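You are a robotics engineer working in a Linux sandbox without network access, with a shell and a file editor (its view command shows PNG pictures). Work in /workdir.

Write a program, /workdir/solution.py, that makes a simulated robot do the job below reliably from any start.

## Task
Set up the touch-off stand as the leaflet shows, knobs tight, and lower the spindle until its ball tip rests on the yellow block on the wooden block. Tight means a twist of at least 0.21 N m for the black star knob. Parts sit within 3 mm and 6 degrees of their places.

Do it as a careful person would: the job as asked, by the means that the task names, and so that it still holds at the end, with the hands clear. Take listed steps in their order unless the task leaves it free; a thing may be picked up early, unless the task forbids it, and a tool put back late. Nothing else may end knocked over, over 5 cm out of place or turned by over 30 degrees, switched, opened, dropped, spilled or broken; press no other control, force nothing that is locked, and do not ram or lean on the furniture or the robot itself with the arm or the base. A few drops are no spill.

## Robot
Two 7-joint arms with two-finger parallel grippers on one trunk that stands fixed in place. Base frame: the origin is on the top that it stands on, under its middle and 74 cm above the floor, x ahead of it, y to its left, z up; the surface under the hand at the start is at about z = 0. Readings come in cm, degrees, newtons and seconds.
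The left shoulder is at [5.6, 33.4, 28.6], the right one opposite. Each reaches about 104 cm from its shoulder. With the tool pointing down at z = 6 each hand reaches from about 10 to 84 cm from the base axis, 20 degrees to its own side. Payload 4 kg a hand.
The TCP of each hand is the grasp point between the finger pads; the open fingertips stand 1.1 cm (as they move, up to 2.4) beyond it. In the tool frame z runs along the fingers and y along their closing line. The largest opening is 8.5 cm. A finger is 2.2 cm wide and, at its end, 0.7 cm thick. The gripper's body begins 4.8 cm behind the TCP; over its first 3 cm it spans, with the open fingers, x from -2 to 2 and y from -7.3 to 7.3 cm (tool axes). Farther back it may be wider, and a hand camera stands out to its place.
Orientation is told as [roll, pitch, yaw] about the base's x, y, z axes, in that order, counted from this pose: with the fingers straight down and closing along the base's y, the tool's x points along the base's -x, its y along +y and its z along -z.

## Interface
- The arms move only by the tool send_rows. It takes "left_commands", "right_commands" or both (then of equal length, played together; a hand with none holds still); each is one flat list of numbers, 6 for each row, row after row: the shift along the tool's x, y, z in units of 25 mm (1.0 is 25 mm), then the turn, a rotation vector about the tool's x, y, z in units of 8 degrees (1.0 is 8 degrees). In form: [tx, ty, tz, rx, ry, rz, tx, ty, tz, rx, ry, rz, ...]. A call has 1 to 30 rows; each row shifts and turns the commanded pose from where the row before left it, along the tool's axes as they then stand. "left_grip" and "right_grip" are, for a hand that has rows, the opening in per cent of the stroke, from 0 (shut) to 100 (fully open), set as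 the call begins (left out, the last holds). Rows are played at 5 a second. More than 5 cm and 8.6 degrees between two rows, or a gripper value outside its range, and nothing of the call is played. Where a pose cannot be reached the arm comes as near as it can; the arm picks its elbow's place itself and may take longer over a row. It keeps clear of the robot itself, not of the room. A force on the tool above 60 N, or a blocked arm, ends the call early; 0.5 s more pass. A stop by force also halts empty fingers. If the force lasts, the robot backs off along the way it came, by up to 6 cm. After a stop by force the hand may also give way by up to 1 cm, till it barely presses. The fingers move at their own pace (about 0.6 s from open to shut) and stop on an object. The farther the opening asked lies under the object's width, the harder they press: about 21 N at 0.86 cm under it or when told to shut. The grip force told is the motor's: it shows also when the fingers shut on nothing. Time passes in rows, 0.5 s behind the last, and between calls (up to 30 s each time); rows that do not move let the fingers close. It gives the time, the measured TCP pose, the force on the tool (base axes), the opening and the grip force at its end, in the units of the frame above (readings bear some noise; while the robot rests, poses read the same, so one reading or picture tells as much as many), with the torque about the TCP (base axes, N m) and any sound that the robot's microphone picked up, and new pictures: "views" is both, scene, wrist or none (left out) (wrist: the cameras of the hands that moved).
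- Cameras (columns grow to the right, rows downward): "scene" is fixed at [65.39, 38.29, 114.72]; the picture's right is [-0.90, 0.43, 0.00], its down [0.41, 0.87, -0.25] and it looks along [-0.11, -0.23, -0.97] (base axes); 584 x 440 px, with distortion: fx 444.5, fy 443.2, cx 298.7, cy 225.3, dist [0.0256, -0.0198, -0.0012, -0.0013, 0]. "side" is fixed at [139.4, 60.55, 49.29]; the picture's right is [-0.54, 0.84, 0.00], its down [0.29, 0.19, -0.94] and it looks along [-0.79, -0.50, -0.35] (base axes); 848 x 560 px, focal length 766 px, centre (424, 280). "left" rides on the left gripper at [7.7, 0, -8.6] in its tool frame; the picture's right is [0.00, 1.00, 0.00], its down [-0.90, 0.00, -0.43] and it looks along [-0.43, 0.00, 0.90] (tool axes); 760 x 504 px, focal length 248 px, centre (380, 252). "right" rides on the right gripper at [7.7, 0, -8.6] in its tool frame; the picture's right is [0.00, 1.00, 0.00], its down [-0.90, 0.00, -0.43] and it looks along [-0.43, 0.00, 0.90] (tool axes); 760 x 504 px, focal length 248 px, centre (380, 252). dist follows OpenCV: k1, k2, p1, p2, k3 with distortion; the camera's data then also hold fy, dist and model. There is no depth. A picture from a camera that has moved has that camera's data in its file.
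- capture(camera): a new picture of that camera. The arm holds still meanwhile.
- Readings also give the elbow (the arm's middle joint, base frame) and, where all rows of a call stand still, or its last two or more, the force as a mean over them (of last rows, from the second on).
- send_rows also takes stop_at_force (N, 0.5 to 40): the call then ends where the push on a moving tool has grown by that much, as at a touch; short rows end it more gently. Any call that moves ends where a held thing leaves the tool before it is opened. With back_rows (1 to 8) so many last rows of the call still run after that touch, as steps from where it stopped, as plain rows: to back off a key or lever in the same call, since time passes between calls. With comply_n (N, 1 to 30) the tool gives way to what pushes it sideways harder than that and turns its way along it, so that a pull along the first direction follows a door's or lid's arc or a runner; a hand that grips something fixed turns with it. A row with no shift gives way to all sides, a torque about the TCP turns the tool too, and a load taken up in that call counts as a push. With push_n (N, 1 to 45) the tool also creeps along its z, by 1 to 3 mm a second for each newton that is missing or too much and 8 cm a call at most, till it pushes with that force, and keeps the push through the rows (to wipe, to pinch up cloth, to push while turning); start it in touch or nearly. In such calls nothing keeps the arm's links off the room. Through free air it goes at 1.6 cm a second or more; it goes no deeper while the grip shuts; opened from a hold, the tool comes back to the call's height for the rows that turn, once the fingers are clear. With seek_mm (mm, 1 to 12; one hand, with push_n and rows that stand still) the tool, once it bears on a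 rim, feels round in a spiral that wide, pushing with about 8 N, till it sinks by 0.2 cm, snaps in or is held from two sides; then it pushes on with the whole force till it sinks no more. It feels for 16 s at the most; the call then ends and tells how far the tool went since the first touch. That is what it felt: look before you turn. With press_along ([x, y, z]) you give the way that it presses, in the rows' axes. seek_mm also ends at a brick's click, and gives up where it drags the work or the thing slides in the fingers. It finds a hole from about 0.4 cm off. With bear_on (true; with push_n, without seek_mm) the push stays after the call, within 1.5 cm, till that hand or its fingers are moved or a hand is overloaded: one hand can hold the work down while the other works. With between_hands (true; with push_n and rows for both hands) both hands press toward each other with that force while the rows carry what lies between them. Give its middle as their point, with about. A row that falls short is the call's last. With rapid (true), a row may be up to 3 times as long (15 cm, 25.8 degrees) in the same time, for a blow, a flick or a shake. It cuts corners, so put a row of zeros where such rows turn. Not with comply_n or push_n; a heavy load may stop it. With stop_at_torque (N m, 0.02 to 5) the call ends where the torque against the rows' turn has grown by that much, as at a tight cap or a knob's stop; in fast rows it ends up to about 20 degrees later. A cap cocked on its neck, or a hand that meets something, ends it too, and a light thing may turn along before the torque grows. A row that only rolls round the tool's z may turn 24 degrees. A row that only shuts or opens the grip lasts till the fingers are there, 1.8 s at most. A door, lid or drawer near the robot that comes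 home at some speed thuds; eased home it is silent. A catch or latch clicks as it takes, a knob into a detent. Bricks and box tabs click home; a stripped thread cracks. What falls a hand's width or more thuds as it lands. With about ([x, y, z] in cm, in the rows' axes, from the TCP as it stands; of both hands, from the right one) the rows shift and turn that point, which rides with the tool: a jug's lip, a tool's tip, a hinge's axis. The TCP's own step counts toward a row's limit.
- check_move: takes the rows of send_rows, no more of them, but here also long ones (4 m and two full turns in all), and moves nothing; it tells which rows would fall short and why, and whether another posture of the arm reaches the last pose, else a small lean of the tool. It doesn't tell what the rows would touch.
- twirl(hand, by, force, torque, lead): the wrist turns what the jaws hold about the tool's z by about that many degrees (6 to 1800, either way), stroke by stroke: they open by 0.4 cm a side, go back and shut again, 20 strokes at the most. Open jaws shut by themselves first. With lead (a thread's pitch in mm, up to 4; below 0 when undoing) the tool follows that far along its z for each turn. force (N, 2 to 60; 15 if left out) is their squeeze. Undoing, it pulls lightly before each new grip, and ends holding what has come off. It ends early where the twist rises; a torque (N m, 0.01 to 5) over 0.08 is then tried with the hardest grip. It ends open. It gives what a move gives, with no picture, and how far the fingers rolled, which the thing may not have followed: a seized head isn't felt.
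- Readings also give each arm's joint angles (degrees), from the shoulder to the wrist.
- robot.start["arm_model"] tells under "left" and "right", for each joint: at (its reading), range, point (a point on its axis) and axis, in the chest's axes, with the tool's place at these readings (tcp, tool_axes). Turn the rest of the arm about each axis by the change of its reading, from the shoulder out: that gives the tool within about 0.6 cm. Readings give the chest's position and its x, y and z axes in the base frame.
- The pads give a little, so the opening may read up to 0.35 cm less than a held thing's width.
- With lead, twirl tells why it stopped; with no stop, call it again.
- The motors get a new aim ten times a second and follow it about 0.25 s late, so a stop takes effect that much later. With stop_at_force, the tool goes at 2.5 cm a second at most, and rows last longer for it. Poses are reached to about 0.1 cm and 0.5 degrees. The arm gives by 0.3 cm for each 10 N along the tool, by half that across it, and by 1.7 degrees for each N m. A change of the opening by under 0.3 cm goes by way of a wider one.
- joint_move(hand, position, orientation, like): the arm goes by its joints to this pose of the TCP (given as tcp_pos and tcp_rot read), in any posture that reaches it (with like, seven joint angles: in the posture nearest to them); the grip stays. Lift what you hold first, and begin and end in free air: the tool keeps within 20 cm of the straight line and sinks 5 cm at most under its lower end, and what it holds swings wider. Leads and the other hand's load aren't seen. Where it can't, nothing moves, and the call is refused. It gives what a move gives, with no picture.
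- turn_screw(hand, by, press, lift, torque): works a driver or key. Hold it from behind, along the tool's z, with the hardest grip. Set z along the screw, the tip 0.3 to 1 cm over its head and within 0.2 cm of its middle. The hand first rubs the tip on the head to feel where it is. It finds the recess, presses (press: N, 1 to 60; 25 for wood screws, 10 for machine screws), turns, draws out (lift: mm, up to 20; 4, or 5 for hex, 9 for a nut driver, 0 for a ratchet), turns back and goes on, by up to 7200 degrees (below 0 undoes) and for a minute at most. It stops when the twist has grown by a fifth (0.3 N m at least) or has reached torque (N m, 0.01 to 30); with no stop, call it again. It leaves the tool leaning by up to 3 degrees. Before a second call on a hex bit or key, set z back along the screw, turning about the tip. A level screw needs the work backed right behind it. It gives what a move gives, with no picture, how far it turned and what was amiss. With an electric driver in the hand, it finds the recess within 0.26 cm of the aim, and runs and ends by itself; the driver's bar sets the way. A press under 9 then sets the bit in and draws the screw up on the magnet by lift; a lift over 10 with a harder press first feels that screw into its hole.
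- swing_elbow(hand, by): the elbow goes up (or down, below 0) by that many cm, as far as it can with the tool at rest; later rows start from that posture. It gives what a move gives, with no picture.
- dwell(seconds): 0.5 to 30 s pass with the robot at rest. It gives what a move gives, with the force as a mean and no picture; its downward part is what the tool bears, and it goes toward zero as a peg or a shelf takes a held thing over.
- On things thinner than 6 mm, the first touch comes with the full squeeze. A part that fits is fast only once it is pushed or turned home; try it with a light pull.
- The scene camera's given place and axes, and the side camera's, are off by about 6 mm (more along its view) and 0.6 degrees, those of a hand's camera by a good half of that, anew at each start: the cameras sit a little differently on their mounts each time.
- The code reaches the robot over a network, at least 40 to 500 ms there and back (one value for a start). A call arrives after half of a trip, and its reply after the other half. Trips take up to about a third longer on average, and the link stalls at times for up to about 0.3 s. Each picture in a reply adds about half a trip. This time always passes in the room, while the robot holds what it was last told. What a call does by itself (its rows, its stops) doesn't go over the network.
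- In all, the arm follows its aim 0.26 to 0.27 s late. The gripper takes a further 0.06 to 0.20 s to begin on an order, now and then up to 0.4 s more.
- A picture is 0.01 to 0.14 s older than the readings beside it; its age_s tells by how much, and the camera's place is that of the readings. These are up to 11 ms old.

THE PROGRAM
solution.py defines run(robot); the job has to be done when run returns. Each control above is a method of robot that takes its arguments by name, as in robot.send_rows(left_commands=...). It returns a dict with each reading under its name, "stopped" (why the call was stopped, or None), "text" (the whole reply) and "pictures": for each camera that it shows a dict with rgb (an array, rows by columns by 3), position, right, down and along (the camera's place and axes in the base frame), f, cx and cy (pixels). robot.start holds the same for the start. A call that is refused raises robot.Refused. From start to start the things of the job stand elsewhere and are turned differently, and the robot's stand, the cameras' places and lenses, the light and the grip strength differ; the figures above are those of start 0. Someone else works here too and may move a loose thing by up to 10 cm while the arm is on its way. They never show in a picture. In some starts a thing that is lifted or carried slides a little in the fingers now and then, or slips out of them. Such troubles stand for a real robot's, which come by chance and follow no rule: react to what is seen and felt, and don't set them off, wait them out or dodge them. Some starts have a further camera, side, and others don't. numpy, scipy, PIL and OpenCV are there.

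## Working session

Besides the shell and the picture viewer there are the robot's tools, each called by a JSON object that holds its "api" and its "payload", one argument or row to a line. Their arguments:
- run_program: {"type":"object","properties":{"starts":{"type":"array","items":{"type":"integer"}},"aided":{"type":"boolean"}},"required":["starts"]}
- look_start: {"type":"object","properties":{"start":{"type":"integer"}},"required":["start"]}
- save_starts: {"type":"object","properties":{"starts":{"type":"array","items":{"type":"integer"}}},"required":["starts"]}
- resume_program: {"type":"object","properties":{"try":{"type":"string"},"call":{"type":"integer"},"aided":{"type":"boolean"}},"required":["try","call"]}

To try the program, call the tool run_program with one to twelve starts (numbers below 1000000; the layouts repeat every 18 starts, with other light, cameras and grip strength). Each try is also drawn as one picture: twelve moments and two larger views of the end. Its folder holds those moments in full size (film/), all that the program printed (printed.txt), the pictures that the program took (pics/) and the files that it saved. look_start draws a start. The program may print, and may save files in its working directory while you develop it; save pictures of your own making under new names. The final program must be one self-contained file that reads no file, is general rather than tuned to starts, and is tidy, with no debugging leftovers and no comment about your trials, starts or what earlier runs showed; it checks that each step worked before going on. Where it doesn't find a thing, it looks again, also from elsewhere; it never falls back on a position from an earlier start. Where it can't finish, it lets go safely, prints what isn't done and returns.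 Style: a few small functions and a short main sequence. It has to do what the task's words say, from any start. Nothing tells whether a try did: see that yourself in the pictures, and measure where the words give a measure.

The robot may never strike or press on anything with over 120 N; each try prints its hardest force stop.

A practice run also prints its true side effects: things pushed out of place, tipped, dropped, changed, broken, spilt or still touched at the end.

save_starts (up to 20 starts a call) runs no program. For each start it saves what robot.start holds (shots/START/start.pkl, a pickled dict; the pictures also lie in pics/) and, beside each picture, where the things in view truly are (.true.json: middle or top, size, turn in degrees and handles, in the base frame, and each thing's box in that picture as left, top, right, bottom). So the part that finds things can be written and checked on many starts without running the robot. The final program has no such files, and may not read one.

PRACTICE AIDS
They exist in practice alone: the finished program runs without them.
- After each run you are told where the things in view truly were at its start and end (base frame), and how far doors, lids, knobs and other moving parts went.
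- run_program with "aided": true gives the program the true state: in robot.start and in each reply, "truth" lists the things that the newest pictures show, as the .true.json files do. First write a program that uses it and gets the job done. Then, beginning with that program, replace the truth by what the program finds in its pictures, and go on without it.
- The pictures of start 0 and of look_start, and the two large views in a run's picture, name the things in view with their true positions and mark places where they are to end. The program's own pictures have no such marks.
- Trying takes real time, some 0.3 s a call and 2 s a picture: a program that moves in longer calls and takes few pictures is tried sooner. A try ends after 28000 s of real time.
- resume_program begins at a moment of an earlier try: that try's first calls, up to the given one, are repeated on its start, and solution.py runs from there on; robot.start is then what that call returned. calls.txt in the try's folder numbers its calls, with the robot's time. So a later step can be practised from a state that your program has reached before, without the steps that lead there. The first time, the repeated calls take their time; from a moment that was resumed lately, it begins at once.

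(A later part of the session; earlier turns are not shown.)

```bash
cd /workdir; cat src/h_work.py
```

```text
# ---------------------------------------------------------------- handling the parts

PITCH_MM, TWIST = 1.25, 0.3  # of the studs' thread; what the knobs are tightened to, in N m
NUDGES = (0, 0.14, -0.14)  # across the pads, for each go at a seat in one grip


def screw(arm, way, **limit):
    """Turn the knob between the fingers down (1) or up (-1) until something ends it. Returns the number of turns."""
    turns = 0
    for _ in range(4):
        stopped = arm.call("twirl", hand=arm.side, by=1080 * way, lead=PITCH_MM * way, force=20, **limit)
        turns += abs(arm.reply["fingers rolled"]) / 360
        if stopped:
            break
    return turns


def out_of_sight(room, arm, tool, part):
    """Whether something hides a part from the hand's camera, with the tool at this pose."""
    return room.hidden((tool @ arm.mount)[None, :3, 3], part.middle())[0] > 1


def pick(room, arm, part, grip, posture):
    """Go over a part, look at it closely, and lift it. A knob that is caught on its stud is undone first."""
    roomy = room.clearance(carried(arm.chain(posture)[2], hand_balls(STROKE, STROKE)), room.obstacles(arm)).min() > 0.5
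    hidden = out_of_sight(room, arm, arm.chain(posture)[2], part)
    if hidden:
        inspect(room, part)
    travel(room, arm, posture)
    if not hidden:
        arm.fingers(STROKE if roomy else grip.opening)
        study(room, part, room.view(arm.side))
    goal = part.nearest(part.pose, arm.pose @ inv(grip.pose)) @ grip.pose
    off = step_of(inv(arm.pose) @ shift(z=HOVER) @ goal)
    cost, _ = assess(room, arm, goal[None], grip.balls(0.1), room.obstacles(arm), HOVER)
    if norm(off[:3]) > 2.5 or norm(off[3:]) > 15 or cost[0] == np.inf:
        raise Trouble(f"the {part.name} needs another grip")
    with dip(arm, grip.opening):
        arm.fingers(grip.opening)
        if descend(arm, goal, [(HOVER, 1), (1.5, 0.5), (0.6, 0.25), (0, 0.15)], 8):
            raise Trouble(f"the hand met something over the {part.name}")
        arm.fingers(0)
        if abs(arm.opening - grip.width) > 0.45:
            part.lose()
            raise Trouble(f"the fingers missed the {part.name}")
        arm.hold(part, grip, goal @ inv(grip.pose))
        part.fumbles = 0
        if part.shape is KNOB and part.middle()[2] > POST_TOP and arm.slide(shift(z=1) @ goal, 0.25, stop_at_force=8):
            screw(arm, -1)
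            arm.fingers(0)


def gauge(room, arm):
    """Measure how the held part has slid between the pads: likeliest not at all, else down and about their line."""
    if out_of_sight(room, arm, arm.pose, arm.part):
        return
    part, view = arm.part, room.view(arm.side, depth=20)
    pattern = Pattern(part.shape, view, view.clear, "steel" if part.shape is SPINDLE else None)  # it mirrors the room
    pads = arm.pose @ shift(z=fingertip(arm.grip.width) - 1)
    axes = arm.pose @ turn("y", np.degrees(np.arctan2(arm.pose[2, 0], arm.pose[2, 2])))
    spins, whirl = (part.alike()[:4], 8) if part.shape is KNOB else ([UPRIGHT], 0.3)
    merit, spin = max(((refine(pattern, part.pose @ spin, np.r_[ASKEW[:5] / 50, whirl])[0], spin) for spin in spins), key=MERIT)
    found, trials = [(max(0.12, merit), part.pose)], [(0, 0, 0.3, 0.06), (0, 0.3, 0.3, 0.14)]
    if merit < (LIKELY if part.shape is SPINDLE else FAINT):
        trials += [(angle, 0.5, 0.5, 0.13 + abs(angle) / 1500) for angle in range(-75, 76, 15)]
    for angle, aside, down, doubt in trials:
        guess, slack = pads @ turn("y", angle) @ inv(pads) @ part.pose @ spin, np.array([aside, 0.05, down, 0.3, 4, whirl])
        for start in (guess, pattern.settle(guess, 2 * slack, axes)[1]):
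            merit, pose = refine(pattern, start, slack, axes)
            found.append((merit - doubt - 0.02 * (start is not guess), pose @ inv(spin)))
    pose = max(found, key=MERIT)[1]
    rise = (part.middle(pose) - part.middle())[2]
    arm.hold(part, arm.grip, shift(z=-rise * (0 < rise < 0.25)) @ pose)  # a slight rise is an error of the picture


def carry(room, arm, targets, ease=0.15):
    """Carry the held part over the best of the targets. Returns that one, or None if none is in reach."""
    for _ in range(3):
        _, index, _, posture = cheapest(room, arm, targets, arm.grip.pose[None], 0, arm.grip.balls(ease, arm.part))
        if index is None:
            return None
        travel(room, arm, posture)
        gauge(room, arm)
        tool = targets.poses[index] @ arm.grip.pose
        cost, _ = assess(room, arm, tool[None], arm.grip.balls(ease, arm.part), room.obstacles(arm), targets.rise)
        if cost[0] + slant(tool[2, :3], targets.lean + 5) < np.inf:
            return targets.poses[index]


def lower(arm, goal, entry):
    """Lower the held part to a pose and a little beyond. Returns whether it came to bear on something."""
    return descend(arm, goal @ arm.grip.pose, [(entry + 2, 0.8), (entry + 0.9, 0.3), (entry + 0.4, 0.15), (-0.9, 0.25)], 6)


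def lay_down(room, arm):
    """Lay the held part on a clear spot of the table or, with none in reach, put it down where the hand is.

    One that touches too early a second time has slid in the fingers; it is let go where it bears, and looked for."""
    part = arm.part
    for ease in (0.15, 0.7):
        if (goal := carry(room, arm, free_places(room, arm, part), ease)) is not None:
            break
    else:
        goal = shift(z=-apply(part.pose, part.shape.points)[:, 2].min()) @ part.pose
    with dip(arm, arm.grip.opening):
        early = lower(arm, goal, 0.5) and part.pose[2, 3] > goal[2, 3] + 1
        if early and not arm.grip.bumped:
            arm.grip.bumped = True
            part.missed.append(part.middle(goal))
            raise Trouble(f"the {part.name} touched too early")
        arm.part = None
        part.laid.append(goal)
        if early:
            part.lose()


def tighten(arm):
    """Press the knob between the fingers lightly on its stud, and screw it down all the way until it is tight."""
    arm.rows(np.zeros((5, 6)), push_n=2)
    if screw(arm, 1, torque=TWIST) < 4 or "torque asked for" not in (arm.reply["stopped"] or ""):
        raise Trouble("the knob did not screw down")


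def insert(room, arm, goal):
    """Lower the held part into its seat, feel that it is home, and let go."""
    def height():
        return part.pose[2, 3] - goal[2, 3]

    part = arm.part
    goal = shift(*NUDGES[arm.grip.jams] * np.cross(arm.pose[:3, 1], [0, 0, 1])) @ goal
    if part.shape is KNOB:
        goal = shift(*(part.middle(goal) - part.middle())) @ part.pose
    with dip(arm, arm.grip.opening):
        bears = lower(arm, goal, part.entry)
        if height() > part.play:
            gauge(room, arm)
        if part.play < height() < part.entry + 0.3 and part.shape not in (KNOB, BUSHING):
            arm.rows(np.zeros((3, 6)), push_n=8, seek_mm=4, press_along=(-arm.pose[2, :3]).tolist())
        if not bears or height() > part.play:
            arm.grip.jams += 1
            raise Trouble(f"the {part.name} did not come home")
        if part.shape is KNOB and arm.pose[2, 3] - fingertip(arm.opening) > goal[2, 3] + KNOB.high[2] - 0.6:
            arm.grip.jams = len(NUDGES)
            raise Trouble(f"the {part.name} is held too near the fingertips to be turned tight")
        arm.part = None
        if part.shape is KNOB:
            tighten(arm)


def shows_seated(room, part, view):
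    """Whether a view shows the part in its seat."""
    goal = room.stand.pose @ part.seat
    pattern = Pattern(part.shape, view, room.mask(view, part, apply(goal, part.shape.points)[:, 2].max()))
    merit, pose = refine(pattern, goal, ASKEW / 3)
    return merit > FAINT and norm(part.middle(pose) - part.middle(goal)) < 0.3 and tilt(pose[2, 2]) < 4


def confirm(room, arm, part):
    """See that the part just let go is in its seat, with more looks if need be. A knob has shown it by coming tight."""
    part.pose = room.stand.pose @ part.seat
    part.seated = (part.shape is KNOB or shows_seated(room, part, room.view(arm.side))
                   or any(shows_seated(room, part, look(room, [arm], part.middle(), 14)) for _ in range(2)))
    if not part.seated:
        with suppress(Trouble):
            study(room, part, room.view(arm.side))
        raise Trouble(f"the {part.name} is not in its seat")


def fingertips(lean):
    """Poses of the shut hand that lean so much, with the fingertips just over the origin."""
    return shift(z=0.4 + 1.15 * abs(np.sin(np.radians(lean)))) @ turn("y", lean) @ DOWN @ shift(z=-fingertip(0))


def rake(room, arm, posture, start, end):
    """Set the shut fingertips down at one pose, draw them to another, and ease off."""
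    travel(room, arm, posture)
    with dip(arm, 0):
        arm.fingers(0)
        if descend(arm, start, [(HOVER, 1), (2, 0.5), (0, 0.25)], 6):
            raise Trouble("the fingertips met something on their way down")
        arm.slide(end, 0.6, stop_at_force=15)
        arm.slide(shift(*unit((start - end)[:3, 3])) @ arm.pose, 0.3)


def drag(room, bridge):
    """Draw the bridge nearer to an arm, with the fingertips in its hole."""
    arm = min(room.arms, key=lambda arm: norm(arm.shoulder - bridge.middle()))
    balls, solids = hand_balls(0, 0), room.obstacles(arm, bridge)
    lean, across = grid(range(-50, 51, 5), (-0.5, 0, 0.5)).T
    tools = shift(across) @ fingertips(lean)
    targets = Targets(None, shift(*bridge.middle()[:2]) @ turn("z", range(0, 360, 15)), np.zeros(24))
    cost, t, g, posture = cheapest(room, arm, targets, tools, 0, balls)
    if cost == np.inf:
        raise Trouble("the bridge is out of reach")
    start, upright = targets.poses[t] @ tools[[g, len(tools) // 2]]
    pulls = grid(range(-24, 25, 2), range(-24, 25, 2), [0])
    ways = shift(*np.moveaxis(np.linspace(0, pulls, 12), -1, 0))
    gaps = room.clearance(carried(ways @ shift(z=1.5) @ bridge.pose, bridge.shape.balls()), solids).min((0, 2))
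    costs = (norm((bridge.middle() + pulls - arm.shoulder)[:, :2], axis=1) - 64).clip(0) + norm(pulls, axis=1) / 4
    costs += np.where(gaps > 0, 0, np.inf) + assess(room, arm, ways[-1] @ upright, balls, solids, HOVER)[0]
    rake(room, arm, posture, start, ways[-1, costs.argmin()] @ upright)
    bridge.pose = shift(*(arm.pose - upright)[:2, 3]) @ bridge.pose


def shove(room, part):
    """Push a part a little way toward open ground."""
    points, balls, plans = apply(part.pose, part.shape.points[::5]), hand_balls(0, 0), []
    heading, reach = grid(range(0, 360, 15), (3, 7)).T
    ways = turn("z", heading)[:, :3, 0]
    behind = ((part.middle() - points) @ ways.T).max(0) + 1.7
    stages = np.linspace(-behind, reach + 1.7 - behind, 4)[..., None] * ways + [*part.middle()[:2], points[:, 2].min()]
    path = points + (np.linspace(0, reach, 6)[..., None] * ways + [0, 0, 0.3])[:, :, None]
    barred = np.where(room.space(path, part).min((0, 2)) < -0.3, np.inf, RANDOM.random(len(ways)))
    yaw, lean, raised = grid(range(0, 360, 30), range(-60, 61, 20), (0, 1)).T
    tools = shift(z=raised) @ turn("z", yaw) @ fingertips(lean)
    for arm in room.arms:
        costs = barred + spot_costs(room, arm, part, part.middle() * [1, 1, 0] + reach[:, None] * ways)
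        for way in np.argsort(costs)[:np.isfinite(costs).sum()]:
            poses = shift(*stages[:, way].T)[:, None] @ tools
            extra, postures = assess(room, arm, poses[0], balls, room.obstacles(arm), HOVER)
            for stage in poses[1:]:
                live = np.isfinite(extra)
                extra[live] += assess(room, arm, stage[live], balls, room.obstacles(arm, part), HOVER)[0] / 3
            best = (extra := extra + slant(tools[:, 2, :3], 70) + raised).argmin()
            if extra[best] < np.inf:
                plans.append((costs[way] + extra[best], arm, postures[best], *poses[[0, -1], best], reach[way] * ways[way]))
                break
    part.fumbles = 0
    if not plans:
        part.dismiss()
        raise Trouble(f"the {part.name} cannot be got at as it lies")
    _, *plan, push = min(plans, key=itemgetter(0))
    rake(room, *plan)
    part.pose = shift(*push) @ part.pose
    part.lose()


def fetch(room, part, aims):
    """Pick a part up for the first of the aims that some grip allows. Returns whether there is such a grip."""
    for aim, spare in itertools.product(aims if part.fumbles < 3 else [free_places], (1.8, 0.9)):
        if part.fumbles < 4 and (plan := choose_grip(room, part, aim, spare)):
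            arm, grip, posture = plan
            part.fumbles += 1
            pick(room, arm, part, grip, posture)
            return True
    return False


def make_reachable(room, part):
    """For a part that no grip suits: look closer, then draw it nearer, take a neighbour away or push it clear."""
    inspect(room, part)
    points = apply(part.pose, part.shape.points)
    gaps = {other: other.shape.distance(apply(inv(other.pose), points)).min() for other in room.loose(part)}
    neighbours = [other for other in sorted(gaps, key=gaps.get) if gaps[other] < 6]
    if part.shape is BRIDGE and min(norm((arm.shoulder - part.middle())[:2]) for arm in room.arms) > 68:
        part.fumbles = 0
        drag(room, part)
    elif not (fetch(room, part, (seat, free_places)) or any(fetch(room, other, [free_places]) for other in neighbours)):
        shove(room, part)


def set_in(room, arm, part):
    """Take the held part to its seat. Returns whether this grip allows that. One that is lost there may be home."""
    try:
        if (goal := carry(room, arm, seat(room, arm, part, 5))) is None:
            return False
        insert(room, arm, goal)
    except Trouble:
        place = part.last if part.pose is None else part.middle()
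        if arm.part or part.shape is KNOB or norm((place - room.stand.middle())[:2]) > 3:
            raise
    confirm(room, arm, part)
    return True


def advance(room, part):
    """Take the next step toward seating a part."""
    arm = next((arm for arm in room.arms if arm.part), None)
    on_plate = [other for other in room.loose(part)
                if (abs(apply(inv(room.stand.pose) @ other.pose, other.shape.points))[:, :2] < [13, 5.5]).all(1).any()]
    if arm:
        if not (arm.part is part and arm.grip.jams < len(NUDGES) and set_in(room, arm, part)):
            lay_down(room, arm)
    elif part.pose is None:
        search(room, part)
    elif not (any(fetch(room, other, [free_places]) for other in on_plate) or fetch(room, part, (seat, free_places))):
        make_reachable(room, part)


# ---------------------------------------------------------------- the job


def attempt(step, *arguments, tries=3):
    """Repeat a step until it works; a picture or a plan that makes no sense fails it too. Returns its result, or None."""
    for _ in range(tries):
        try:
            return step(*arguments)
        except (Trouble, ValueError, cv2.error) as trouble:
            print(trouble)


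def take_stock(room):
    """Find the stand, measure it with both hands' cameras and find the parts. Returns whether that worked."""
    views = attempt(find_stand, room, room.robot.start["pictures"], tries=1) or attempt(find_stand, room, {})
    if views:
        arms = sorted(room.arms, key=lambda arm: -norm(arm.shoulder - room.stand.middle()))
        close = [view for arm in arms for view in attempt(calibrate, room, arm, tries=2) or []]
        if close:
            measure_leaflet(room, room.leaflet.pose, close)
            find(room, room.parts, close + views)
    return any(arm.calibrated for arm in room.arms)


def install(room, part):
    for _ in range(40):
        attempt(advance, room, part, tries=1)
        if part.seated or part.searches > 1:
            break
    return part.seated


def withdraw(room):
    """Lay down whatever is still held and take both hands clear."""
    for arm in room.arms:
        if arm.part:
            attempt(lay_down, room, arm)
    for arm in room.arms:
        attempt(park, room, arm)


def run(robot):
    room = Room(robot)
    if take_stock(room):
        all(install(room, part) for part in room.parts)
    withdraw(room)
    undone = [part.name for part in room.parts if not part.seated]
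    print("Not in place: " + ", ".join(undone) if undone else "The stand is set up and the spindle rests on the block.")
```

```bash
cd /workdir; cat src/g_move.py src/f_plan.py; sed -n 1,200p src/a_geom.py
```

```text
# ---------------------------------------------------------------- moving about and looking


def swing_arm(room, arm, goal):
    """Take an arm to a posture, by another way if the robot refuses one. After a bump it looks for the leaflet anew."""
    barred = []
    while len(barred) < 3 and len(way := route(room, arm, goal, barred)):
        try:
            for posture in way:
                if arm.swing_to(posture):
                    if "force" in arm.reply["stopped"]:
                        arm.shunned.append(goal)
                        find_leaflet(room, [room.view(camera) for camera in room.cameras])
                    raise Trouble(f"the {arm.side} arm was stopped on its way")
            return
        except Refusal:
            barred.append((arm.joints, posture))
    arm.shunned.append(goal)
    raise Trouble(f"the {arm.side} arm finds no way")


def park(room, arm):
    if norm((arm.pose - arm.chain(arm.parked())[2])[:3, 3]) > 5:
        swing_arm(room, arm, arm.parked())


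def travel(room, arm, goal):
    park(room, room.other(arm))
    swing_arm(room, arm, goal)


@contextmanager
def dip(arm, opening):
    """However the work under the hand ends, the hand comes straight back up, open unless a part comes up with it."""
    def rise():
        return not arm.slide(shift(z=height - arm.pose[2, 3]) @ arm.pose, stop_at_force=15)

    height = arm.pose[2, 3]
    try:
        yield
    finally:
        if not (arm.part and rise()):
            arm.part = None
            arm.fingers(opening)
            rise()


def descend(arm, goal, stages, force):
    """Go down to a pose by stages (height over it, cm a row). Returns whether the hand met something."""
    return any(arm.slide(shift(z=height) @ goal, pace, stop_at_force=force) for height, pace in stages)


def look(room, arms, point, height, yaws=range(0, 360, 30)):
    """A view of a point from about that far above it, by whichever of the arms gets there best."""
    x, y, yaw = grid((0, -7, 7), (0, -7, 7), yaws).T
    targets = Targets(None, shift(*point) @ shift(x, y) @ turn("z", yaw), np.hypot(x, y) / 7 + RANDOM.random(len(x)), rise=0)
    angle, farther = grid(range(120, 241, 15), (0, 10)).T
    tools = turn("y", angle) @ shift(z=-height - farther)
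    costs = room.hidden((targets.poses[:, None] @ tools @ arms[0].mount)[..., :3, 3], point) + farther / 2
    plans = [(*cheapest(room, arm, targets, tools, costs, hand_balls(STROKE, STROKE)), arm) for arm in arms]
    cost, _, _, joints, arm = min(plans, key=itemgetter(0))
    if cost == np.inf:
        raise Trouble("a place is out of sight")
    travel(room, arm, joints)
    arm.fingers(STROKE)
    return room.view(arm.side)


def inspect(room, part):
    """Look at a part closely; it counts as lost if that cannot be done."""
    try:
        view = look(room, room.arms, part.middle(), 14)
    except Trouble:
        part.dismiss()
        raise
    study(room, part, view)


def fit_mount(stand, views):
    """The stand's pose and a change of the camera's mount that suit the views; the first and last face each other."""
    first, last = (Pattern(STAND, view, view.clear).settle(stand, FLAT * 2)[1] for view in (views[0], views[-1]))
    stand = halfway(first, last)
    given, change = views[0].pose, inv(views[0].pose) @ stand @ inv(first) @ views[0].pose
    for reach in (0.8, 0.4):
        for view in views:
            view.pose = view.pose @ change
        stand, change, share = fit(STAND, stand, views, FLAT * 2, mount_slack=[0.3] * 3 + [0.5] * 3, reach=reach)
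    if share < 0.65:
        raise Trouble("the pictures do not show the stand clearly")
    return stand, inv(given) @ views[0].pose @ change


def calibrate(room, arm):
    """Measure the stand and the mount of a hand's camera together, from three looks. Returns these views."""
    x, y, _ = room.stand.pose[:3, 3] - arm.shoulder
    yaws = np.degrees(np.arctan2(y, x)) + 180 - np.copysign(90, arm.joints[6]) * np.array([1, 0, -1])
    points = apply(room.stand.pose, grid((-9, 0, 9), [0], [0]))
    views = [look(room, [arm], point, 22, (yaw - 10, yaw, yaw + 10)) for point, yaw in zip(points, yaws)]
    stand, change = fit_mount(room.stand.pose, views)
    room.stand.pose = halfway(stand, room.stand.pose) if room.other(arm).calibrated else stand
    arm.mount, arm.calibrated = arm.mount @ change, True
    return views


def find_stand(room, pictures):
    """Find stand, leaflet and table in new pictures, or in the given ones. Returns the views."""
    views = [room.view(camera, pictures.get(camera)) for camera in room.cameras]
    room.stand.pose = None
    find(room, [room.stand], views)
    if room.stand.pose is not None:
        patterns = [Pattern(STAND, view, view.clear) for view in views]
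        room.stand.pose = max(room.stand.pose @ room.stand.alike(),
                              key=lambda pose: sum(pattern.settle(pose, FLAT * 2)[0] for pattern in patterns))
        measure_table(room, views)
        find_leaflet(room, views)
    if room.leaflet.pose is None:
        for arm in room.arms:
            arm.slide(shift(z=7) @ arm.pose, stop_at_force=8)
        raise Trouble("the stand and its leaflet are not in sight")
    return views


def search(room, part):
    """Look for a part from more and more places, first around where it was lost."""
    spots = grid(*[np.linspace(low + 12, high - 12, int((high - low) / 28) + 1) for low, high in room.table.T[:2]], [0])
    first = room.stand.middle() if part.last is None else part.last
    views = [room.view(camera) for camera in room.cameras]
    find(room, room.parts, views, SURE)
    for spot in [first, *sorted(spots, key=lambda spot: norm(spot - first))]:
        if part.pose is None:
            with suppress(Trouble):
                views.append(look(room, room.arms, spot * [1, 1, 0], 24))
                find(room, room.parts, views[::-1] if spot is first else views[-1:])
    if part.pose is None:
        for other in room.loose():
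            other.lose()
        find(room, room.parts, views, FAINT)
        part.searches += 1
        raise Trouble(f"the {part.name} is hard to find")
# ---------------------------------------------------------------- planning

HOVER = 8  # how far over its work the hand stops to look
PADS = ((0, 1.2, 0), (0, 0.85, 0.15), (0, 0.5, 0.5), (-0.6, 0.5, 1.5), (0.6, 0.5, 1.5))  # contact across, up a pad; cost


@dataclass
class Targets:
    """Poses that a part may be set down in, each with a cost."""
    part: Thing
    poses: np.ndarray
    costs: np.ndarray
    lean: float = 70
    rise: float = HOVER


def slant(up, lean):
    """The cost of a tool's attitude, from the upward parts of its axes."""
    angle = tilt(-up[..., 2])
    return np.where(angle <= lean, (angle / 35) ** 2 + (up[..., 1] / 0.25) ** 2, np.inf)


def crowding(gaps):
    """The cost of the gaps that balls leave on their way (steps, cases, balls)."""
    gaps = gaps.min(0)
    return np.where(gaps.min(1) > 0, 0.05 * np.exp(-gaps.clip(0) / 0.7).sum(1), np.inf)


def assess(room, arm, poses, balls, solids, rise):
    """For tool poses that are approached from straight above: their costs, and the postures at the height of rise."""
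    column = shift(z=np.linspace(0, rise, int(rise / 2) + 1))[:, None] @ poses
    joints = arm.postures(column[[0, -1]])
    costs = np.where(np.isnan(joints).any((0, 3)), np.inf, abs(SWIVELS) / 40)
    live = np.isfinite(costs).any(1)
    costs[live] += crowding(room.clearance(carried(column[:, live], balls), solids))[:, None]
    live = np.isfinite(costs)
    low, high = joints[:, live]
    slack = np.c_[LIMITS - abs(low), low[:, 3] - 14, abs(low[:, 5])]
    gaps, behind = room.clearance(arm.links(joints[:, live]), solids), (12 - arm.chain(high)[1][:, 0, 3]).clip(0)
    costs[live] += (10 * crowding(gaps) + np.exp(-slack / 8).sum(1) + abs(high - arm.joints).max(1) / 200 + behind / 3
                    + (high[:, 4] / 80) ** 2 + 9 * sum(abs(high - bad)[:, :6].max(1) < 20 for bad in arm.shunned))
    return costs.min(1), joints[1, np.arange(len(poses)), costs.argmin(1)]


def cheapest(room, arm, targets, grips, costs, balls):
    """Try pairs of a target and a grip, the likeliest first. Returns cost, target's and grip's index and posture."""
    guess = targets.costs[:, None] + costs + slant(np.einsum("ti,gij->tgj", targets.poses[:, 2], grips)[..., :3], targets.lean)
    order, stride = np.argsort(guess, None)[:np.isfinite(guess).sum()], 1.0
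    solids = room.obstacles(arm, targets.part)
    while len(order):
        t, g = np.unravel_index(order[:int(400 * stride):int(stride)], guess.shape)
        extra, joints = assess(room, arm, targets.poses[t] @ grips[g], balls, solids, targets.rise)
        best = (guess[t, g] + extra).argmin()
        if np.isfinite(extra[best]):
            return guess[t[best], g[best]] + extra[best], t[best], g[best], joints[best]
        order, stride = order[int(400 * stride):], stride * 1.4
    return np.inf, None, None, None


def seat(room, arm, part, spare=0):
    poses = room.stand.pose @ shift(z=part.fall) @ part.seat @ part.alike()
    return Targets(part, poses, np.zeros(len(poses)), part.lean + spare, max(HOVER, POST_TOP + 6.5 - part.seat[2, 3]))


def grips_at(part, frame, width):
    """Tool poses in the part's frame from which the pads can shut on one of its holds, and their costs."""
    flip, angle, pad = grid((0, 180), np.arange(0, 360, 7.5), range(len(PADS))).T
    across, depth, costs = np.array(PADS)[pad.astype(int)].T
    grips = frame @ turn("z", flip) @ turn("y", angle) @ shift(across, 0, depth - fingertip(width))
    pads = grid(np.linspace(-1.1, 1.1, 9), np.multiply(BOTH, width / 2 + 0.3), fingertip(width) - np.arange(0, 3.7, 0.25))
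    shuts = part.shape.distance(apply(grips, pads)).min(1) > 0.12
    return grips[shuts], costs[shuts]


def can_seat(room, arm, part):
    frame, width, _ = part.holds[0]
    balls = hand_balls(width, width + 1)
    return cheapest(room, arm, seat(room, arm, part), *grips_at(part, frame, width), balls)[0] < np.inf


def spot_costs(room, arm, part, spots):
    """How ill spots on the table suit a part: it needs room there, and to be in easy reach of an arm that can seat it."""
    seater = arm if can_seat(room, arm, part) else room.other(arm)
    now, later = (abs(norm((spots - each.shoulder)[:, :2], axis=1) - 52) for each in (arm, seater))
    beside, above = (room.space(spots + [0, 0, z], part) for z in (2, 16))
    return ((later / 14) ** 2 + (now - 20).clip(0) / 4 + (10 + part.shape.radius - beside).clip(0) / 3
            + (22 - above).clip(0) / 4 + ((22 - room.edge(spots)).clip(0) / 5) ** 2
            + 9 * sum(norm((spots - at)[:, :2], axis=1) < 6 for at in part.missed))


def free_places(room, arm, part):
    """Ways to lay a part on one of a few clear spots, as handily turned as may be and not as it has lain before."""
    spots = grid(*[np.arange(low + 9, high - 9, 3) for low, high in room.table.T[:2]], [0])
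    spots = spots[room.space(spots + [0, 0, 1], part) > part.shape.radius + 3]
    costs, chosen = spot_costs(room, arm, part, spots) + norm(spots - part.middle(), axis=1) / 40, []
    for index in np.argsort(costs)[:150]:
        if len(chosen) < 6 and all(norm(spots[index] - spots[k]) > 9 for k in chosen):
            chosen.append(index)
    at, yaw, rest, alike = grid(chosen, range(0, 360, 30), range(len(part.rests)), range(part.symmetry)).astype(int).T
    poses = shift(*spots[at].T) @ turn("z", yaw) @ part.rests[rest] @ part.alike()[alike]
    again = sum(np.exp(-norm((poses - old)[:, :3, 3], axis=1) / 15) * (poses[:, :3, 2] @ old[:3, 2]).clip(0) for old in part.laid)
    return Targets(part, poses, costs[at] + 12 * rest + 8 * again)


def choose_grip(room, part, aim, spare):
    """The best way to take a part so that it can go to one of the targets of aim: arm, grip and posture, or None."""
    best, aims = (np.inf, None), [(arm, aim(room, arm, part)) for arm in room.arms]
    for (frame, width, base), (arm, targets) in itertools.product(part.holds, aims):
        if base >= best[0]:
            break
        grip, (grips, costs) = Grip(None, width, min(STROKE, width + spare)), grips_at(part, frame, width)
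        poses = part.pose @ part.alike()[:, None] @ grips
        picks, joints = slant(poses[..., 2, :3], 70), np.zeros(poses.shape[:2] + (7,))
        usable = tilt(-targets.poses[:, 2] @ grips[:, :, 2].T).min(0, initial=180) <= targets.lean
        picks[(picks > 8) | ~usable] = np.inf
        live = np.isfinite(picks)
        extra, joints[live] = assess(room, arm, poses[live], grip.balls(), room.obstacles(arm), HOVER)
        shut = carried(poses[None, live], hand_balls(width, width))
        picks[live] += extra + crowding(room.clearance(shut, room.obstacles(arm, part))) / 4
        costs = costs + picks.min(0) + base + 9 * (not arm.calibrated)
        cost, _, g, _ = cheapest(room, arm, targets, grips, costs, grip.balls(0, part))
        if cost < best[0]:
            best = cost, (arm, replace(grip, pose=grips[g]), joints[picks[:, g].argmin(), g])
    return best[1]


def passable(arm, gap_of, start, end):
    """Whether the arm can swing straight from one posture to another."""
    joints = np.linspace(start, end, int(abs(end - start).max() / 1.5) + 3)
    path, gaps = arm.chain(joints)[2][:, :3, 3], gap_of(joints)
    run = np.r_[0, np.cumsum(norm(np.diff(path[:, :2], axis=0), axis=1))] / 4
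    along = unit(path[-1] - path[0])
    aside = path - path[0] - ((path - path[0]) @ along).clip(0, norm(path[-1] - path[0]))[:, None] * along
    return ((gaps > np.minimum(np.minimum(gaps[0] + run, gaps[-1] + run[-1] - run), 2) - 0.3).all()
            and norm(aside, axis=1).max() < 18 and path[:, 2].min() > min(path[0, 2], path[-1, 2]) - 4)


def peril(room, arm, starts, ends):
    """For swings between postures: how likely the held part, if it fell on the way, would bounce off the table."""
    part = arm.part.middle(arm.chain(np.linspace(starts, ends, 7)[1::2])[2] @ inv(arm.grip.pose))
    return np.exp(-1.2 * room.edge(part).clip(-9) / part[..., 2].clip(5)).mean(0) / 2


def route(room, arm, goal, barred):
    """Postures that lead the arm and its load to the goal, well clear of all things and by no barred swing."""
    balls, other = hand_balls(arm.opening, arm.opening), room.other(arm)
    if arm.part:
        balls = np.vstack([balls, carried(inv(arm.grip.pose), arm.part.shape.balls()) + [0, 0, 0, 0, 1]])
    solids = room.solids(arm.part) + arm.solids(arm.joints)[:1] + other.solids(other.joints)

    def gap_of(joints):
        every = np.concatenate([carried(arm.chain(joints)[2], balls), arm.links(joints) - [0, 0, 0, 0, 1]], 1)
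        return np.minimum(room.clearance(every, solids).min(1), every[:, :len(balls), 2].min(1) - 5)

    ends = np.array([arm.joints, goal])
    tools, steps = arm.chain(ends)[2], shift(z=np.array([5, 10, 16, 24]))[:, None]
    withdrawn = arm.postures(np.array([steps @ tools, tools @ inv(steps)])).reshape(-1, 7)
    between = ends[0] + RANDOM.random((300, 1)) * (ends[1] - ends[0]) - RANDOM.random((300, 1)) * [0, 35, 0, 0, 0, 0, 0]
    nodes = np.vstack([withdrawn, *ends + RANDOM.normal(0, 9, (30, 2, 7)),
                       between + RANDOM.normal(0, 22, (300, 7)) * RANDOM.random((300, 1))])
    nodes = nodes[(abs(nodes) < LIMITS).all(1) & (nodes[:, 3] > 14)]
    nodes = np.vstack([ends, nodes[gap_of(nodes) > 2][:180]])
    change = abs(nodes[:, None] - nodes)
    times, cleared = change.max(2) + change.sum(2) / 10 + 30, set()
    if arm.part:
        times *= 1 + 30 * peril(room, arm, nodes[:, None], nodes)
    for start, end in barred:
        times[np.ix_(abs(nodes - start).max(1) < 5, abs(nodes - end).max(1) < 5)] = np.inf
    for _ in range(2000):
        came_from, way = dijkstra(times, indices=0, return_predecessors=True)[1], [1]
        while way[0] > 0:
            way.insert(0, came_from[way[0]])
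        if way[0] < 0:
            break
        for hop in set(itertools.pairwise(way)) - cleared:
            if not passable(arm, gap_of, *nodes[list(hop)]):
                times[hop] = np.inf
                break
            cleared.add(hop)
        else:
            return nodes[way[1:]]
    return []


"""Set up the touch-off stand as its leaflet shows.

Every thing has a model that is matched to the pictures by colour and then by its edges. Grips and arm postures are
chosen against these models. Lengths are in cm and angles in degrees; a pose is a 4 x 4 matrix in the base frame.
"""
import itertools
import warnings
from contextlib import contextmanager, suppress
from dataclasses import dataclass, field, replace
from operator import itemgetter

import cv2
import numpy as np
from numpy.linalg import inv, norm
from scipy.sparse.csgraph import dijkstra
from scipy.spatial.transform import Rotation

BOTH = (-1, 1)
RANDOM = np.random.default_rng(0)


class Trouble(Exception):
    """A step did not go as planned."""


class Refusal(Trouble):
    """The robot would not make a move."""


# ---------------------------------------------------------------- poses and shapes


def shift(x=0.0, y=0.0, z=0.0):
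    """Translations; the arguments may be arrays."""
    offset = np.stack(np.broadcast_arrays(x, y, z), -1)
    pose = np.tile(np.eye(4), offset.shape[:-1] + (1, 1))
    pose[..., :3, 3] = offset
    return pose


def turn(axis, angle):
    """Rotations about 'x', 'y' or 'z'; the angle may be an array."""
    angle = np.radians(angle)
    i, j = {"x": (1, 2), "y": (2, 0), "z": (0, 1)}[axis]
    pose = np.tile(np.eye(4), np.shape(angle) + (1, 1))
    pose[..., i, i] = pose[..., j, j] = np.cos(angle)
    pose[..., j, i], pose[..., i, j] = np.sin(angle), -np.sin(angle)
    return pose


def motion(step):
    """The poses of steps, each a shift and a rotation vector."""
    pose = shift(*step[..., :3].T)
    pose[..., :3, :3] = Rotation.from_rotvec(step[..., 3:], degrees=True).as_matrix()
    return pose


def step_of(pose):
    return np.concatenate([pose[..., :3, 3], Rotation.from_matrix(pose[..., :3, :3]).as_rotvec(degrees=True)], -1)


def halfway(first, second):
    return first @ motion(step_of(inv(first) @ second) / 2)


def apply(pose, points):
    return points @ np.swapaxes(pose[..., :3, :3], -1, -2) + pose[..., None, :3, 3]


def unit(v):
    return v / np.maximum(norm(v, axis=-1, keepdims=True), 1e-9)


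def tilt(z):
    """How far a unit vector with this upward part leans from straight up."""
    return np.degrees(np.arccos(np.clip(z, -1, 1)))


def grid(*ranges):
    return np.stack(np.meshgrid(*ranges, indexing="ij"), -1).reshape(-1, len(ranges)).astype(float)


def slab(colour, z0, z1, a, b=None, r=None, x=0.0, y=0.0):
    """An upright prism with half sizes a, b and corner radius r; with a alone, a cylinder."""
    return colour, (x, y, z0, z1, a, a if b is None else b, a if r is None else r)


def outline(a, b, r, spacing):
    """Evenly spaced points and outward normals round a rounded rectangle."""
    angle = np.radians(np.r_[np.arange(0.01, 360, 4.999), 360.01])
    normal = np.c_[np.cos(angle), np.sin(angle)]
    point = np.sign(normal) * [a - r, b - r] + r * normal
    run = np.r_[0, np.cumsum(norm(np.diff(point, axis=0), axis=1))]
    at = np.linspace(0, run[-1], max(8, int(run[-1] / spacing)), endpoint=False)
    point = np.c_[np.interp(at, run, point[:, 0]), np.interp(at, run, point[:, 1])]
    return point, unit(point - np.clip(point, [r - a, r - b], [a - r, b - r]))


class Shape:
    """A solid made of prisms, painted in their order. A 'hole' is cut out; an 'any' prism has no set colour or edges."""

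    def __init__(self, *slabs):
        self.colours = np.array([colour for colour, _ in slabs])
        self.prisms = np.array([sizes for _, sizes in slabs], np.float32)
        self.hollow, self.painted = self.colours == "hole", ~np.isin(self.colours, ("hole", "any"))
        x, y, z0, z1, a, b, _ = self.prisms[~self.hollow].T
        self.low, self.high = np.min([x - a, y - b, z0], 1), np.max([x + a, y + b, z1], 1)
        self.middle, self.radius = (self.low + self.high) / 2, norm(self.high - self.low) / 2
        self.spacing = 0.1 + self.radius / 60
        ends = [np.vstack([self.rim(prism, z) for z in prism[2:4]]) for prism in self.prisms]
        self.hulls = [rims[:, :3] for rims, hollow in zip(ends, self.hollow) if not hollow]
        self.points = np.vstack(self.hulls)
        self.rims = np.vstack([rims[self.visible(rims, colour)] for rims, colour in zip(ends, self.colours)])

    def visible(self, rims, colour):
        """Which rim points make an edge: those on the surface that have no prism of their colour beside them."""
        beside = self.distances(rims[:, :3] + 0.03 * np.cross(rims[:, 3:], [0, 0, 1]))[:, self.colours == colour]
        return (abs(self.distance(rims[:, :3])) < 0.006) & (beside.min(1) > 0.002) & (colour != "any")

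    def distances(self, points):
        """Signed distance of points from each prism."""
        x, y, z0, z1, a, b, r = self.prisms.T
        px, py, pz = np.moveaxis(points.astype(np.float32), -1, 0)[..., None]
        dx, dy, dz = abs(px - x) - (a - r), abs(py - y) - (b - r), np.maximum(z0 - pz, pz - z1)
        side = np.sqrt(np.maximum(dx, 0) ** 2 + np.maximum(dy, 0) ** 2) + np.minimum(np.maximum(dx, dy), 0) - r
        return np.sqrt(np.maximum(side, 0) ** 2 + np.maximum(dz, 0) ** 2) + np.minimum(np.maximum(side, dz), 0)

    def distance(self, points):
        each = self.distances(points)
        return np.maximum(each[..., ~self.hollow].min(-1), -each[..., self.hollow].min(-1, initial=1e3))

    def boxes(self, points, margin):
        """Whether points lie within a margin of the shape's box."""
        return (abs(points - self.middle) < self.high - self.middle + margin).all(-1)

    def rim(self, prism, z):
        """Points and tangents round a prism's end, or round a hole's mouth."""
        x, y, _, _, a, b, r = prism
        z = np.clip(z, self.low[2], self.high[2])
        point, normal = outline(a, b, r, self.spacing)
        return np.c_[point + [x, y], np.full(len(point), z), -normal[:, 1], normal[:, 0], np.zeros(len(point))]

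    def edges(self, eye):
        """Points and tangents of the rims and side contours that can be seen from the eye."""
        rows = [self.rims]
        for (x, y, z0, z1, a, b, r), side in itertools.product(self.prisms[self.painted], BOTH):
            corner = np.zeros(2)
            for _ in range(2):
                ray = eye[:2] - [x, y] - corner
                angle = np.arctan2(ray[1], ray[0]) + side * np.arccos(min(1, r / norm(ray)))
                normal = np.array([np.cos(angle), np.sin(angle)])
                corner = np.sign(normal) * [a - r, b - r]
            heights = np.arange(z0 + self.spacing / 2, z1, self.spacing)
            rows.append(np.reshape([(*(corner + r * normal + [x, y]), z, 0, 0, 1) for z in heights], (-1, 6)))
        rows = np.vstack(rows)
        sight = rows[:, None, :3] + unit(eye - rows[:, None, :3]) * np.geomspace(0.1, self.radius, 16)[:, None]
        return rows[self.distance(sight).min(1) > -0.012]

    def cast(self, eyes, count):
        """Rays from each eye at and around the shape: a point on each, and its colour ('around' for a near miss)."""
        pad = 0.5 + self.radius / 12
        spread = np.arange(count)[:, None] * [0.8192, 0.6710, 0.5497] % 1
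        aims = self.low - pad + spread * (self.high - self.low + 2 * pad)
        rays = unit(aims - eyes[:, None])
        points = aims - rays * (((aims - self.middle) * rays).sum(-1, keepdims=True) + self.radius)
        nearest = np.inf
        for _ in range(20):
            gap = np.clip(self.distance(points), 0, self.radius)
            points, nearest = points + rays * gap[..., None], np.minimum(nearest, gap)
        touched = (self.distances(points) < 0.06) & ~self.hollow
        colours = self.colours[len(self.colours) - 1 - touched[..., ::-1].argmax(-1)]
        hit = nearest < 0.05
        return np.where(hit[..., None], points, aims), np.where(hit, colours, np.where(nearest > 0.07, "around", "any"))

    def balls(self):
        """Balls (x, y, z, radius, margin) that fill the shape's box."""
        cells = np.ceil((self.high - self.low) / 1.8)
        size = (self.high - self.low) / cells
        centres = self.low + size * (grid(*map(np.arange, cells)) + 0.5)
        return np.c_[centres, np.tile([norm(size) / 2.5, 0], (len(centres), 1))]

    def moved(self, pose, axes, steps):
        """The pose after steps along and about the axes of another pose, laid through the shape's middle."""
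        pivot = axes.copy()
        pivot[:3, 3] = apply(pose, self.middle[None])[0]
        return pivot @ motion(steps) @ inv(pivot) @ pose
```

```bash
cd /workdir; cat tmp/mock.py; ls tmp/*.py | tr '\n' ' '
```

```text
exec(open('/workdir/tmp/dev.py').read())
import copy
VERBOSE='-v' in sys.argv
class Mock:
    class Refused(Exception): pass
    def __init__(s,i):
        s.start=start(i); s.world=true_room(Still(i),i); s.clock=0; s.hops=0; s.pics=0; s.turns=0; s.gap=9
        s.q={a.side:a.joints for a in s.world.arms}; s.T={a.side:a.pose for a in s.world.arms}; s.w={'left':8.5,'right':8.5}; s.held={}
        s.A={a.side:a for a in s.world.arms}
    def reply(s,stopped=None,**k):
        r=dict(stopped=stopped,**k)
        for h,a in s.A.items():
            r[h+'_tcp_pos']=s.T[h][:3,3]; r[h+'_joint angles']=s.q[h]*a.signs; r[h+'_grip_width']=s.w[h]
            with warnings.catch_warnings(action='ignore'): r[h+'_tcp_rot']=Rotation.from_matrix((s.T[h]@DOWN)[:3,:3]).as_euler('xyz',degrees=True)
        return r
    def place(s,h,T):
        s.T[h]=T
        if h in s.held: p,rel=s.held[h]; p.pose=T@rel
    def joint_move(s,hand,position,orientation,like):
        q=np.array(like)*s.A[hand].signs; dt=abs(q-s.q[hand]).max()/20+.9; s.clock+=dt; s.hops+=1
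        s.q[hand]=q; s.place(hand,s.A[hand].chain(q)[2])
        if VERBOSE: print('      hop',hand,q.round().astype(int),s.T[hand][:3,3].round(),'%.0fs'%dt)
        return s.reply()
    def twirl(s,hand,by,**k):
        s.held.pop(hand,None); s.w[hand]=4.4; s.turns+=1; s.clock+=88; assert by>0
        return s.reply(None if s.turns%2 else 'the torque asked for',**{'fingers rolled':by})
    def send_rows(s,stop_at_force=None,**k):
        h='left' if 'left_commands' in k else 'right'; rows=np.reshape(k[h+'_commands'],(-1,6))*[2.5,2.5,2.5,8,8,8]
        assert len(rows)<=30 and norm(rows[:,:3],axis=1).max()<5 and norm(rows[:,3:],axis=1).max()<8.6
        s.clock+=.7+max(len(rows)*.2,norm(rows[:,:3],axis=1).sum()/2.5*bool(stop_at_force))
        if h+'_grip' in k:
            s.w_before=s.w[h]; s.w[h]=k[h+"_grip"]*.085
            if s.w[h]>0:
                p=s.held.pop(h,[None])[0]
                if p and apply(p.pose,p.shape.points)[:,2].min()>3 and norm((p.pose-s.world.stand.pose@p.seat)[:3,3])>1: p.pose=shift(z=-apply(p.pose,p.shape.points)[:,2].min())@p.pose
            elif s.w_before>0:
                best=0
                for p in s.world.parts:
                    if norm(p.middle()-s.T[h][:3,3])>12: continue
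                    rel=inv(p.pose)@s.T[h]
                    for w in np.arange(s.w_before,max(1,best),-.05):
                        hit=[p.shape.distance(apply(rel,grid(np.linspace(-1.05,1.05,9),[k*w/2],fingertip(w)-np.arange(0.03,3.7,.2)))).min()<0 for k in BOTH]
                        if any(hit):
                            s.w[h]=best=w; s.held[h]=p,inv(rel)
                            if VERBOSE: print('      contact',p.name,w)
                            break
        if not rows.any(): return s.reply()
        for row in rows:
            T=s.T[h]@motion(row); qs=s.A[h].postures(T); ok=~np.isnan(qs).any(1)
            if not ok.any(): print('      SHORT',h,T[:3,3],s.q[h]); return s.reply()
            s.q[h]=qs[ok][abs(qs[ok]-s.q[h]).max(1).argmin()]; down=T[2,3]<s.T[h][2,3]; s.place(h,T)
            if h in s.held and down:
                p=s.held[h][0]; S=s.world.stand.pose@p.seat; low=apply(p.pose,p.shape.points)[:,2].min()
                floor=S[2,3]+p.fall if norm((p.pose-S)[:2,3])<.3 and p.pose[2,2]>.99 else 0
                if low<floor: s.place(h,shift(z=floor-low)@T); return s.reply('force')
            b=s.world.parts[2]
            if s.w[h]==0:
                tip=(T@shift(z=fingertip(0)))[:3,3]; d=tip[:2]-b.middle()[:2]
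                if tip[2]<1.7 and 1<norm(d)<2.2: b.pose=shift(*(d-unit(d)))@b.pose
                elif not down and abs(row[:3]@T[2,:3])<.05 and h not in s.held:
                    for p in s.world.loose():
                        if p is b and norm(d)<2.2: continue
                        way=unit(T[:3,:3]@row[:3])*[1,1,0]
                        for _ in range(30):
                            if p.shape.distance(apply(inv(p.pose),tip[None]+[0,0,.3]))[0]>.7: break
                            p.pose=shift(*.1*way)@p.pose
                        if (abs(apply(inv(s.world.stand.pose)@p.pose,p.shape.points))[:,:2]>[13.5,6]).any(1).all(): p.pose=shift(z=-apply(p.pose,p.shape.points)[:,2].min())@p.pose
        return s.reply()
def view(room,camera,picture=None,depth=0): room.robot.pics+=picture is None
Room.view=view
def study(room,part,view):
    t=room.robot.world.parts[room.parts.index(part)]; near=norm(t.middle()-part.middle())<3; part.pose=t.pose.copy()
    for p in room.loose(): p.pose=room.robot.world.parts[room.parts.index(p)].pose.copy()
    if not near: raise Trouble('moved')
def find(room,things,views,least=0):
    for p,t in zip(room.parts,room.robot.world.parts):
        if p.pose is None: p.pose=t.pose.copy()
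def gauge(room,arm): room.robot.pics+=1
def shows_seated(room,part,view):
    t=room.robot.world.parts[room.parts.index(part)]; return norm((t.pose-room.stand.pose@part.seat)[:3,3])<1
def find_stand(room,pictures):
    w=room.robot.world; room.stand.pose,room.leaflet.pose,room.table,room.wall=w.stand.pose,w.leaflet.pose,w.table,w.wall; return [None]*3
def measure_leaflet(*a): pass
def calibrate(room,arm):
    x, y, _ = room.stand.pose[:3, 3] - arm.shoulder
    yaws = np.degrees(np.arctan2(y, x)) + 180 - np.copysign(90, arm.joints[6]) * np.array([1, 0, -1])
    points = apply(room.stand.pose, grid((-9, 0, 9), [0], [0]))
    views = [look(room, [arm], point, 22, (yaw - 10, yaw, yaw + 10)) for point, yaw in zip(points, yaws)]
    arm.calibrated=True; return views
def traced(name):
    f=globals()[name]
    def g(room,*a):
        if name=='pick': T=a[0].chain(a[3])[2]; print(f"    pick {a[1].name} {a[0].side} tilt {tilt(-T[2,2]):.0f} t={room.robot.clock:.0f}")
        elif name=='insert': print(f"    insert tilt {tilt(-a[0].pose[2,2]):.0f}",a[0].joints.round().astype(int))
        else: print('   ',name)
        r=f(room,*a)
        if name in ('drag','shove'): print('     ->',room.robot.world.parts[room.parts.index(a[0])].middle())
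        return r
    globals()[name]=g
for n in ('lay_down','drag','shove','make_reachable','search')+('pick','insert')*(VERBOSE or '-p' in sys.argv): traced(n)
_ch=cheapest; _cg=choose_grip; _C=[]
def cheapest(*a): r=_ch(*a); _C.append(r[0]); return r
def choose_grip(room,part,aim,spare):
    _C.clear(); t0=time.process_time(); r=_cg(room,part,aim,spare)
    if '-c' in sys.argv: print('       grip',part.name,aim.__name__,spare,np.array(_C),'%.0fs'%(time.process_time()-t0))
    return r
if __name__=='__main__':
  for i in [int(a) for a in sys.argv[1:] if a[0]!='-']:
    m=Mock(i); t0=time.process_time(); print('start',i); run(m); print(f'  clock {m.clock:.0f} hops {m.hops} pics {m.pics} cpu {time.process_time()-t0:.0f}',flush=True)
tmp/ba.py tmp/chaos.py tmp/dev.py tmp/dims.py tmp/ds.py tmp/e1.py tmp/e2.py tmp/e3.py tmp/e4.py tmp/e5.py tmp/e6.py tmp/e7.py tmp/e8.py tmp/kb.py tmp/kg.py tmp/kg2.py tmp/kin.py tmp/lf.py tmp/list.py tmp/mc.py tmp/mock.py tmp/pole.py tmp/q.py tmp/r.py tmp/r2.py tmp/rect.py tmp/solution_012.py tmp/sp.py tmp/sr.py tmp/sub.py tmp/t1.py tmp/t10.py tmp/t11.py tmp/t12.py tmp/t13.py tmp/t14.py tmp/t15.py tmp/t16.py tmp/t17.py tmp/t18.py tmp/t19.py tmp/t2.py tmp/t20.py tmp/t21.py tmp/t22.py tmp/t23.py tmp/t24.py tmp/t25.py tmp/t26.py tmp/t27.py tmp/t28.py tmp/t29.py tmp/t3.py tmp/t30.py tmp/t31.py tmp/t32.py tmp/t33.py tmp/t34.py tmp/t35.py tmp/t36.py tmp/t37.py tmp/t38.py tmp/t39.py tmp/t4.py tmp/t40.py tmp/t41.py tmp/t42.py tmp/t43.py tmp/t44.py tmp/t45.py tmp/t46.py tmp/t47.py tmp/t48.py tmp/t49.py tmp/t5.py tmp/t50.py tmp/t51.py tmp/t52.py tmp/t53.py tmp/t54.py tmp/t55.py tmp/t56.py tmp/t57.py tmp/t58.py tmp/t59.py tmp/t6.py tmp/t60.py tmp/t61.py tmp/t62.py tmp/t63.py tmp/t64.py tmp/t65.py tmp/t66.py tmp/t67.py tmp/t68.py tmp/t7.py tmp/t70.py tmp/t71.py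 tmp/t72.py tmp/t73.py tmp/t74.py tmp/t8.py tmp/t80.py tmp/t81.py tmp/t82.py tmp/t83.py tmp/t84.py tmp/t85.py tmp/t86.py tmp/t87.py tmp/t88.py tmp/t9.py tmp/t90.py tmp/t91.py tmp/t92.py tmp/t93.py tmp/t94.py tmp/t95.py tmp/tail.py tmp/v.py tmp/variants.py 
```

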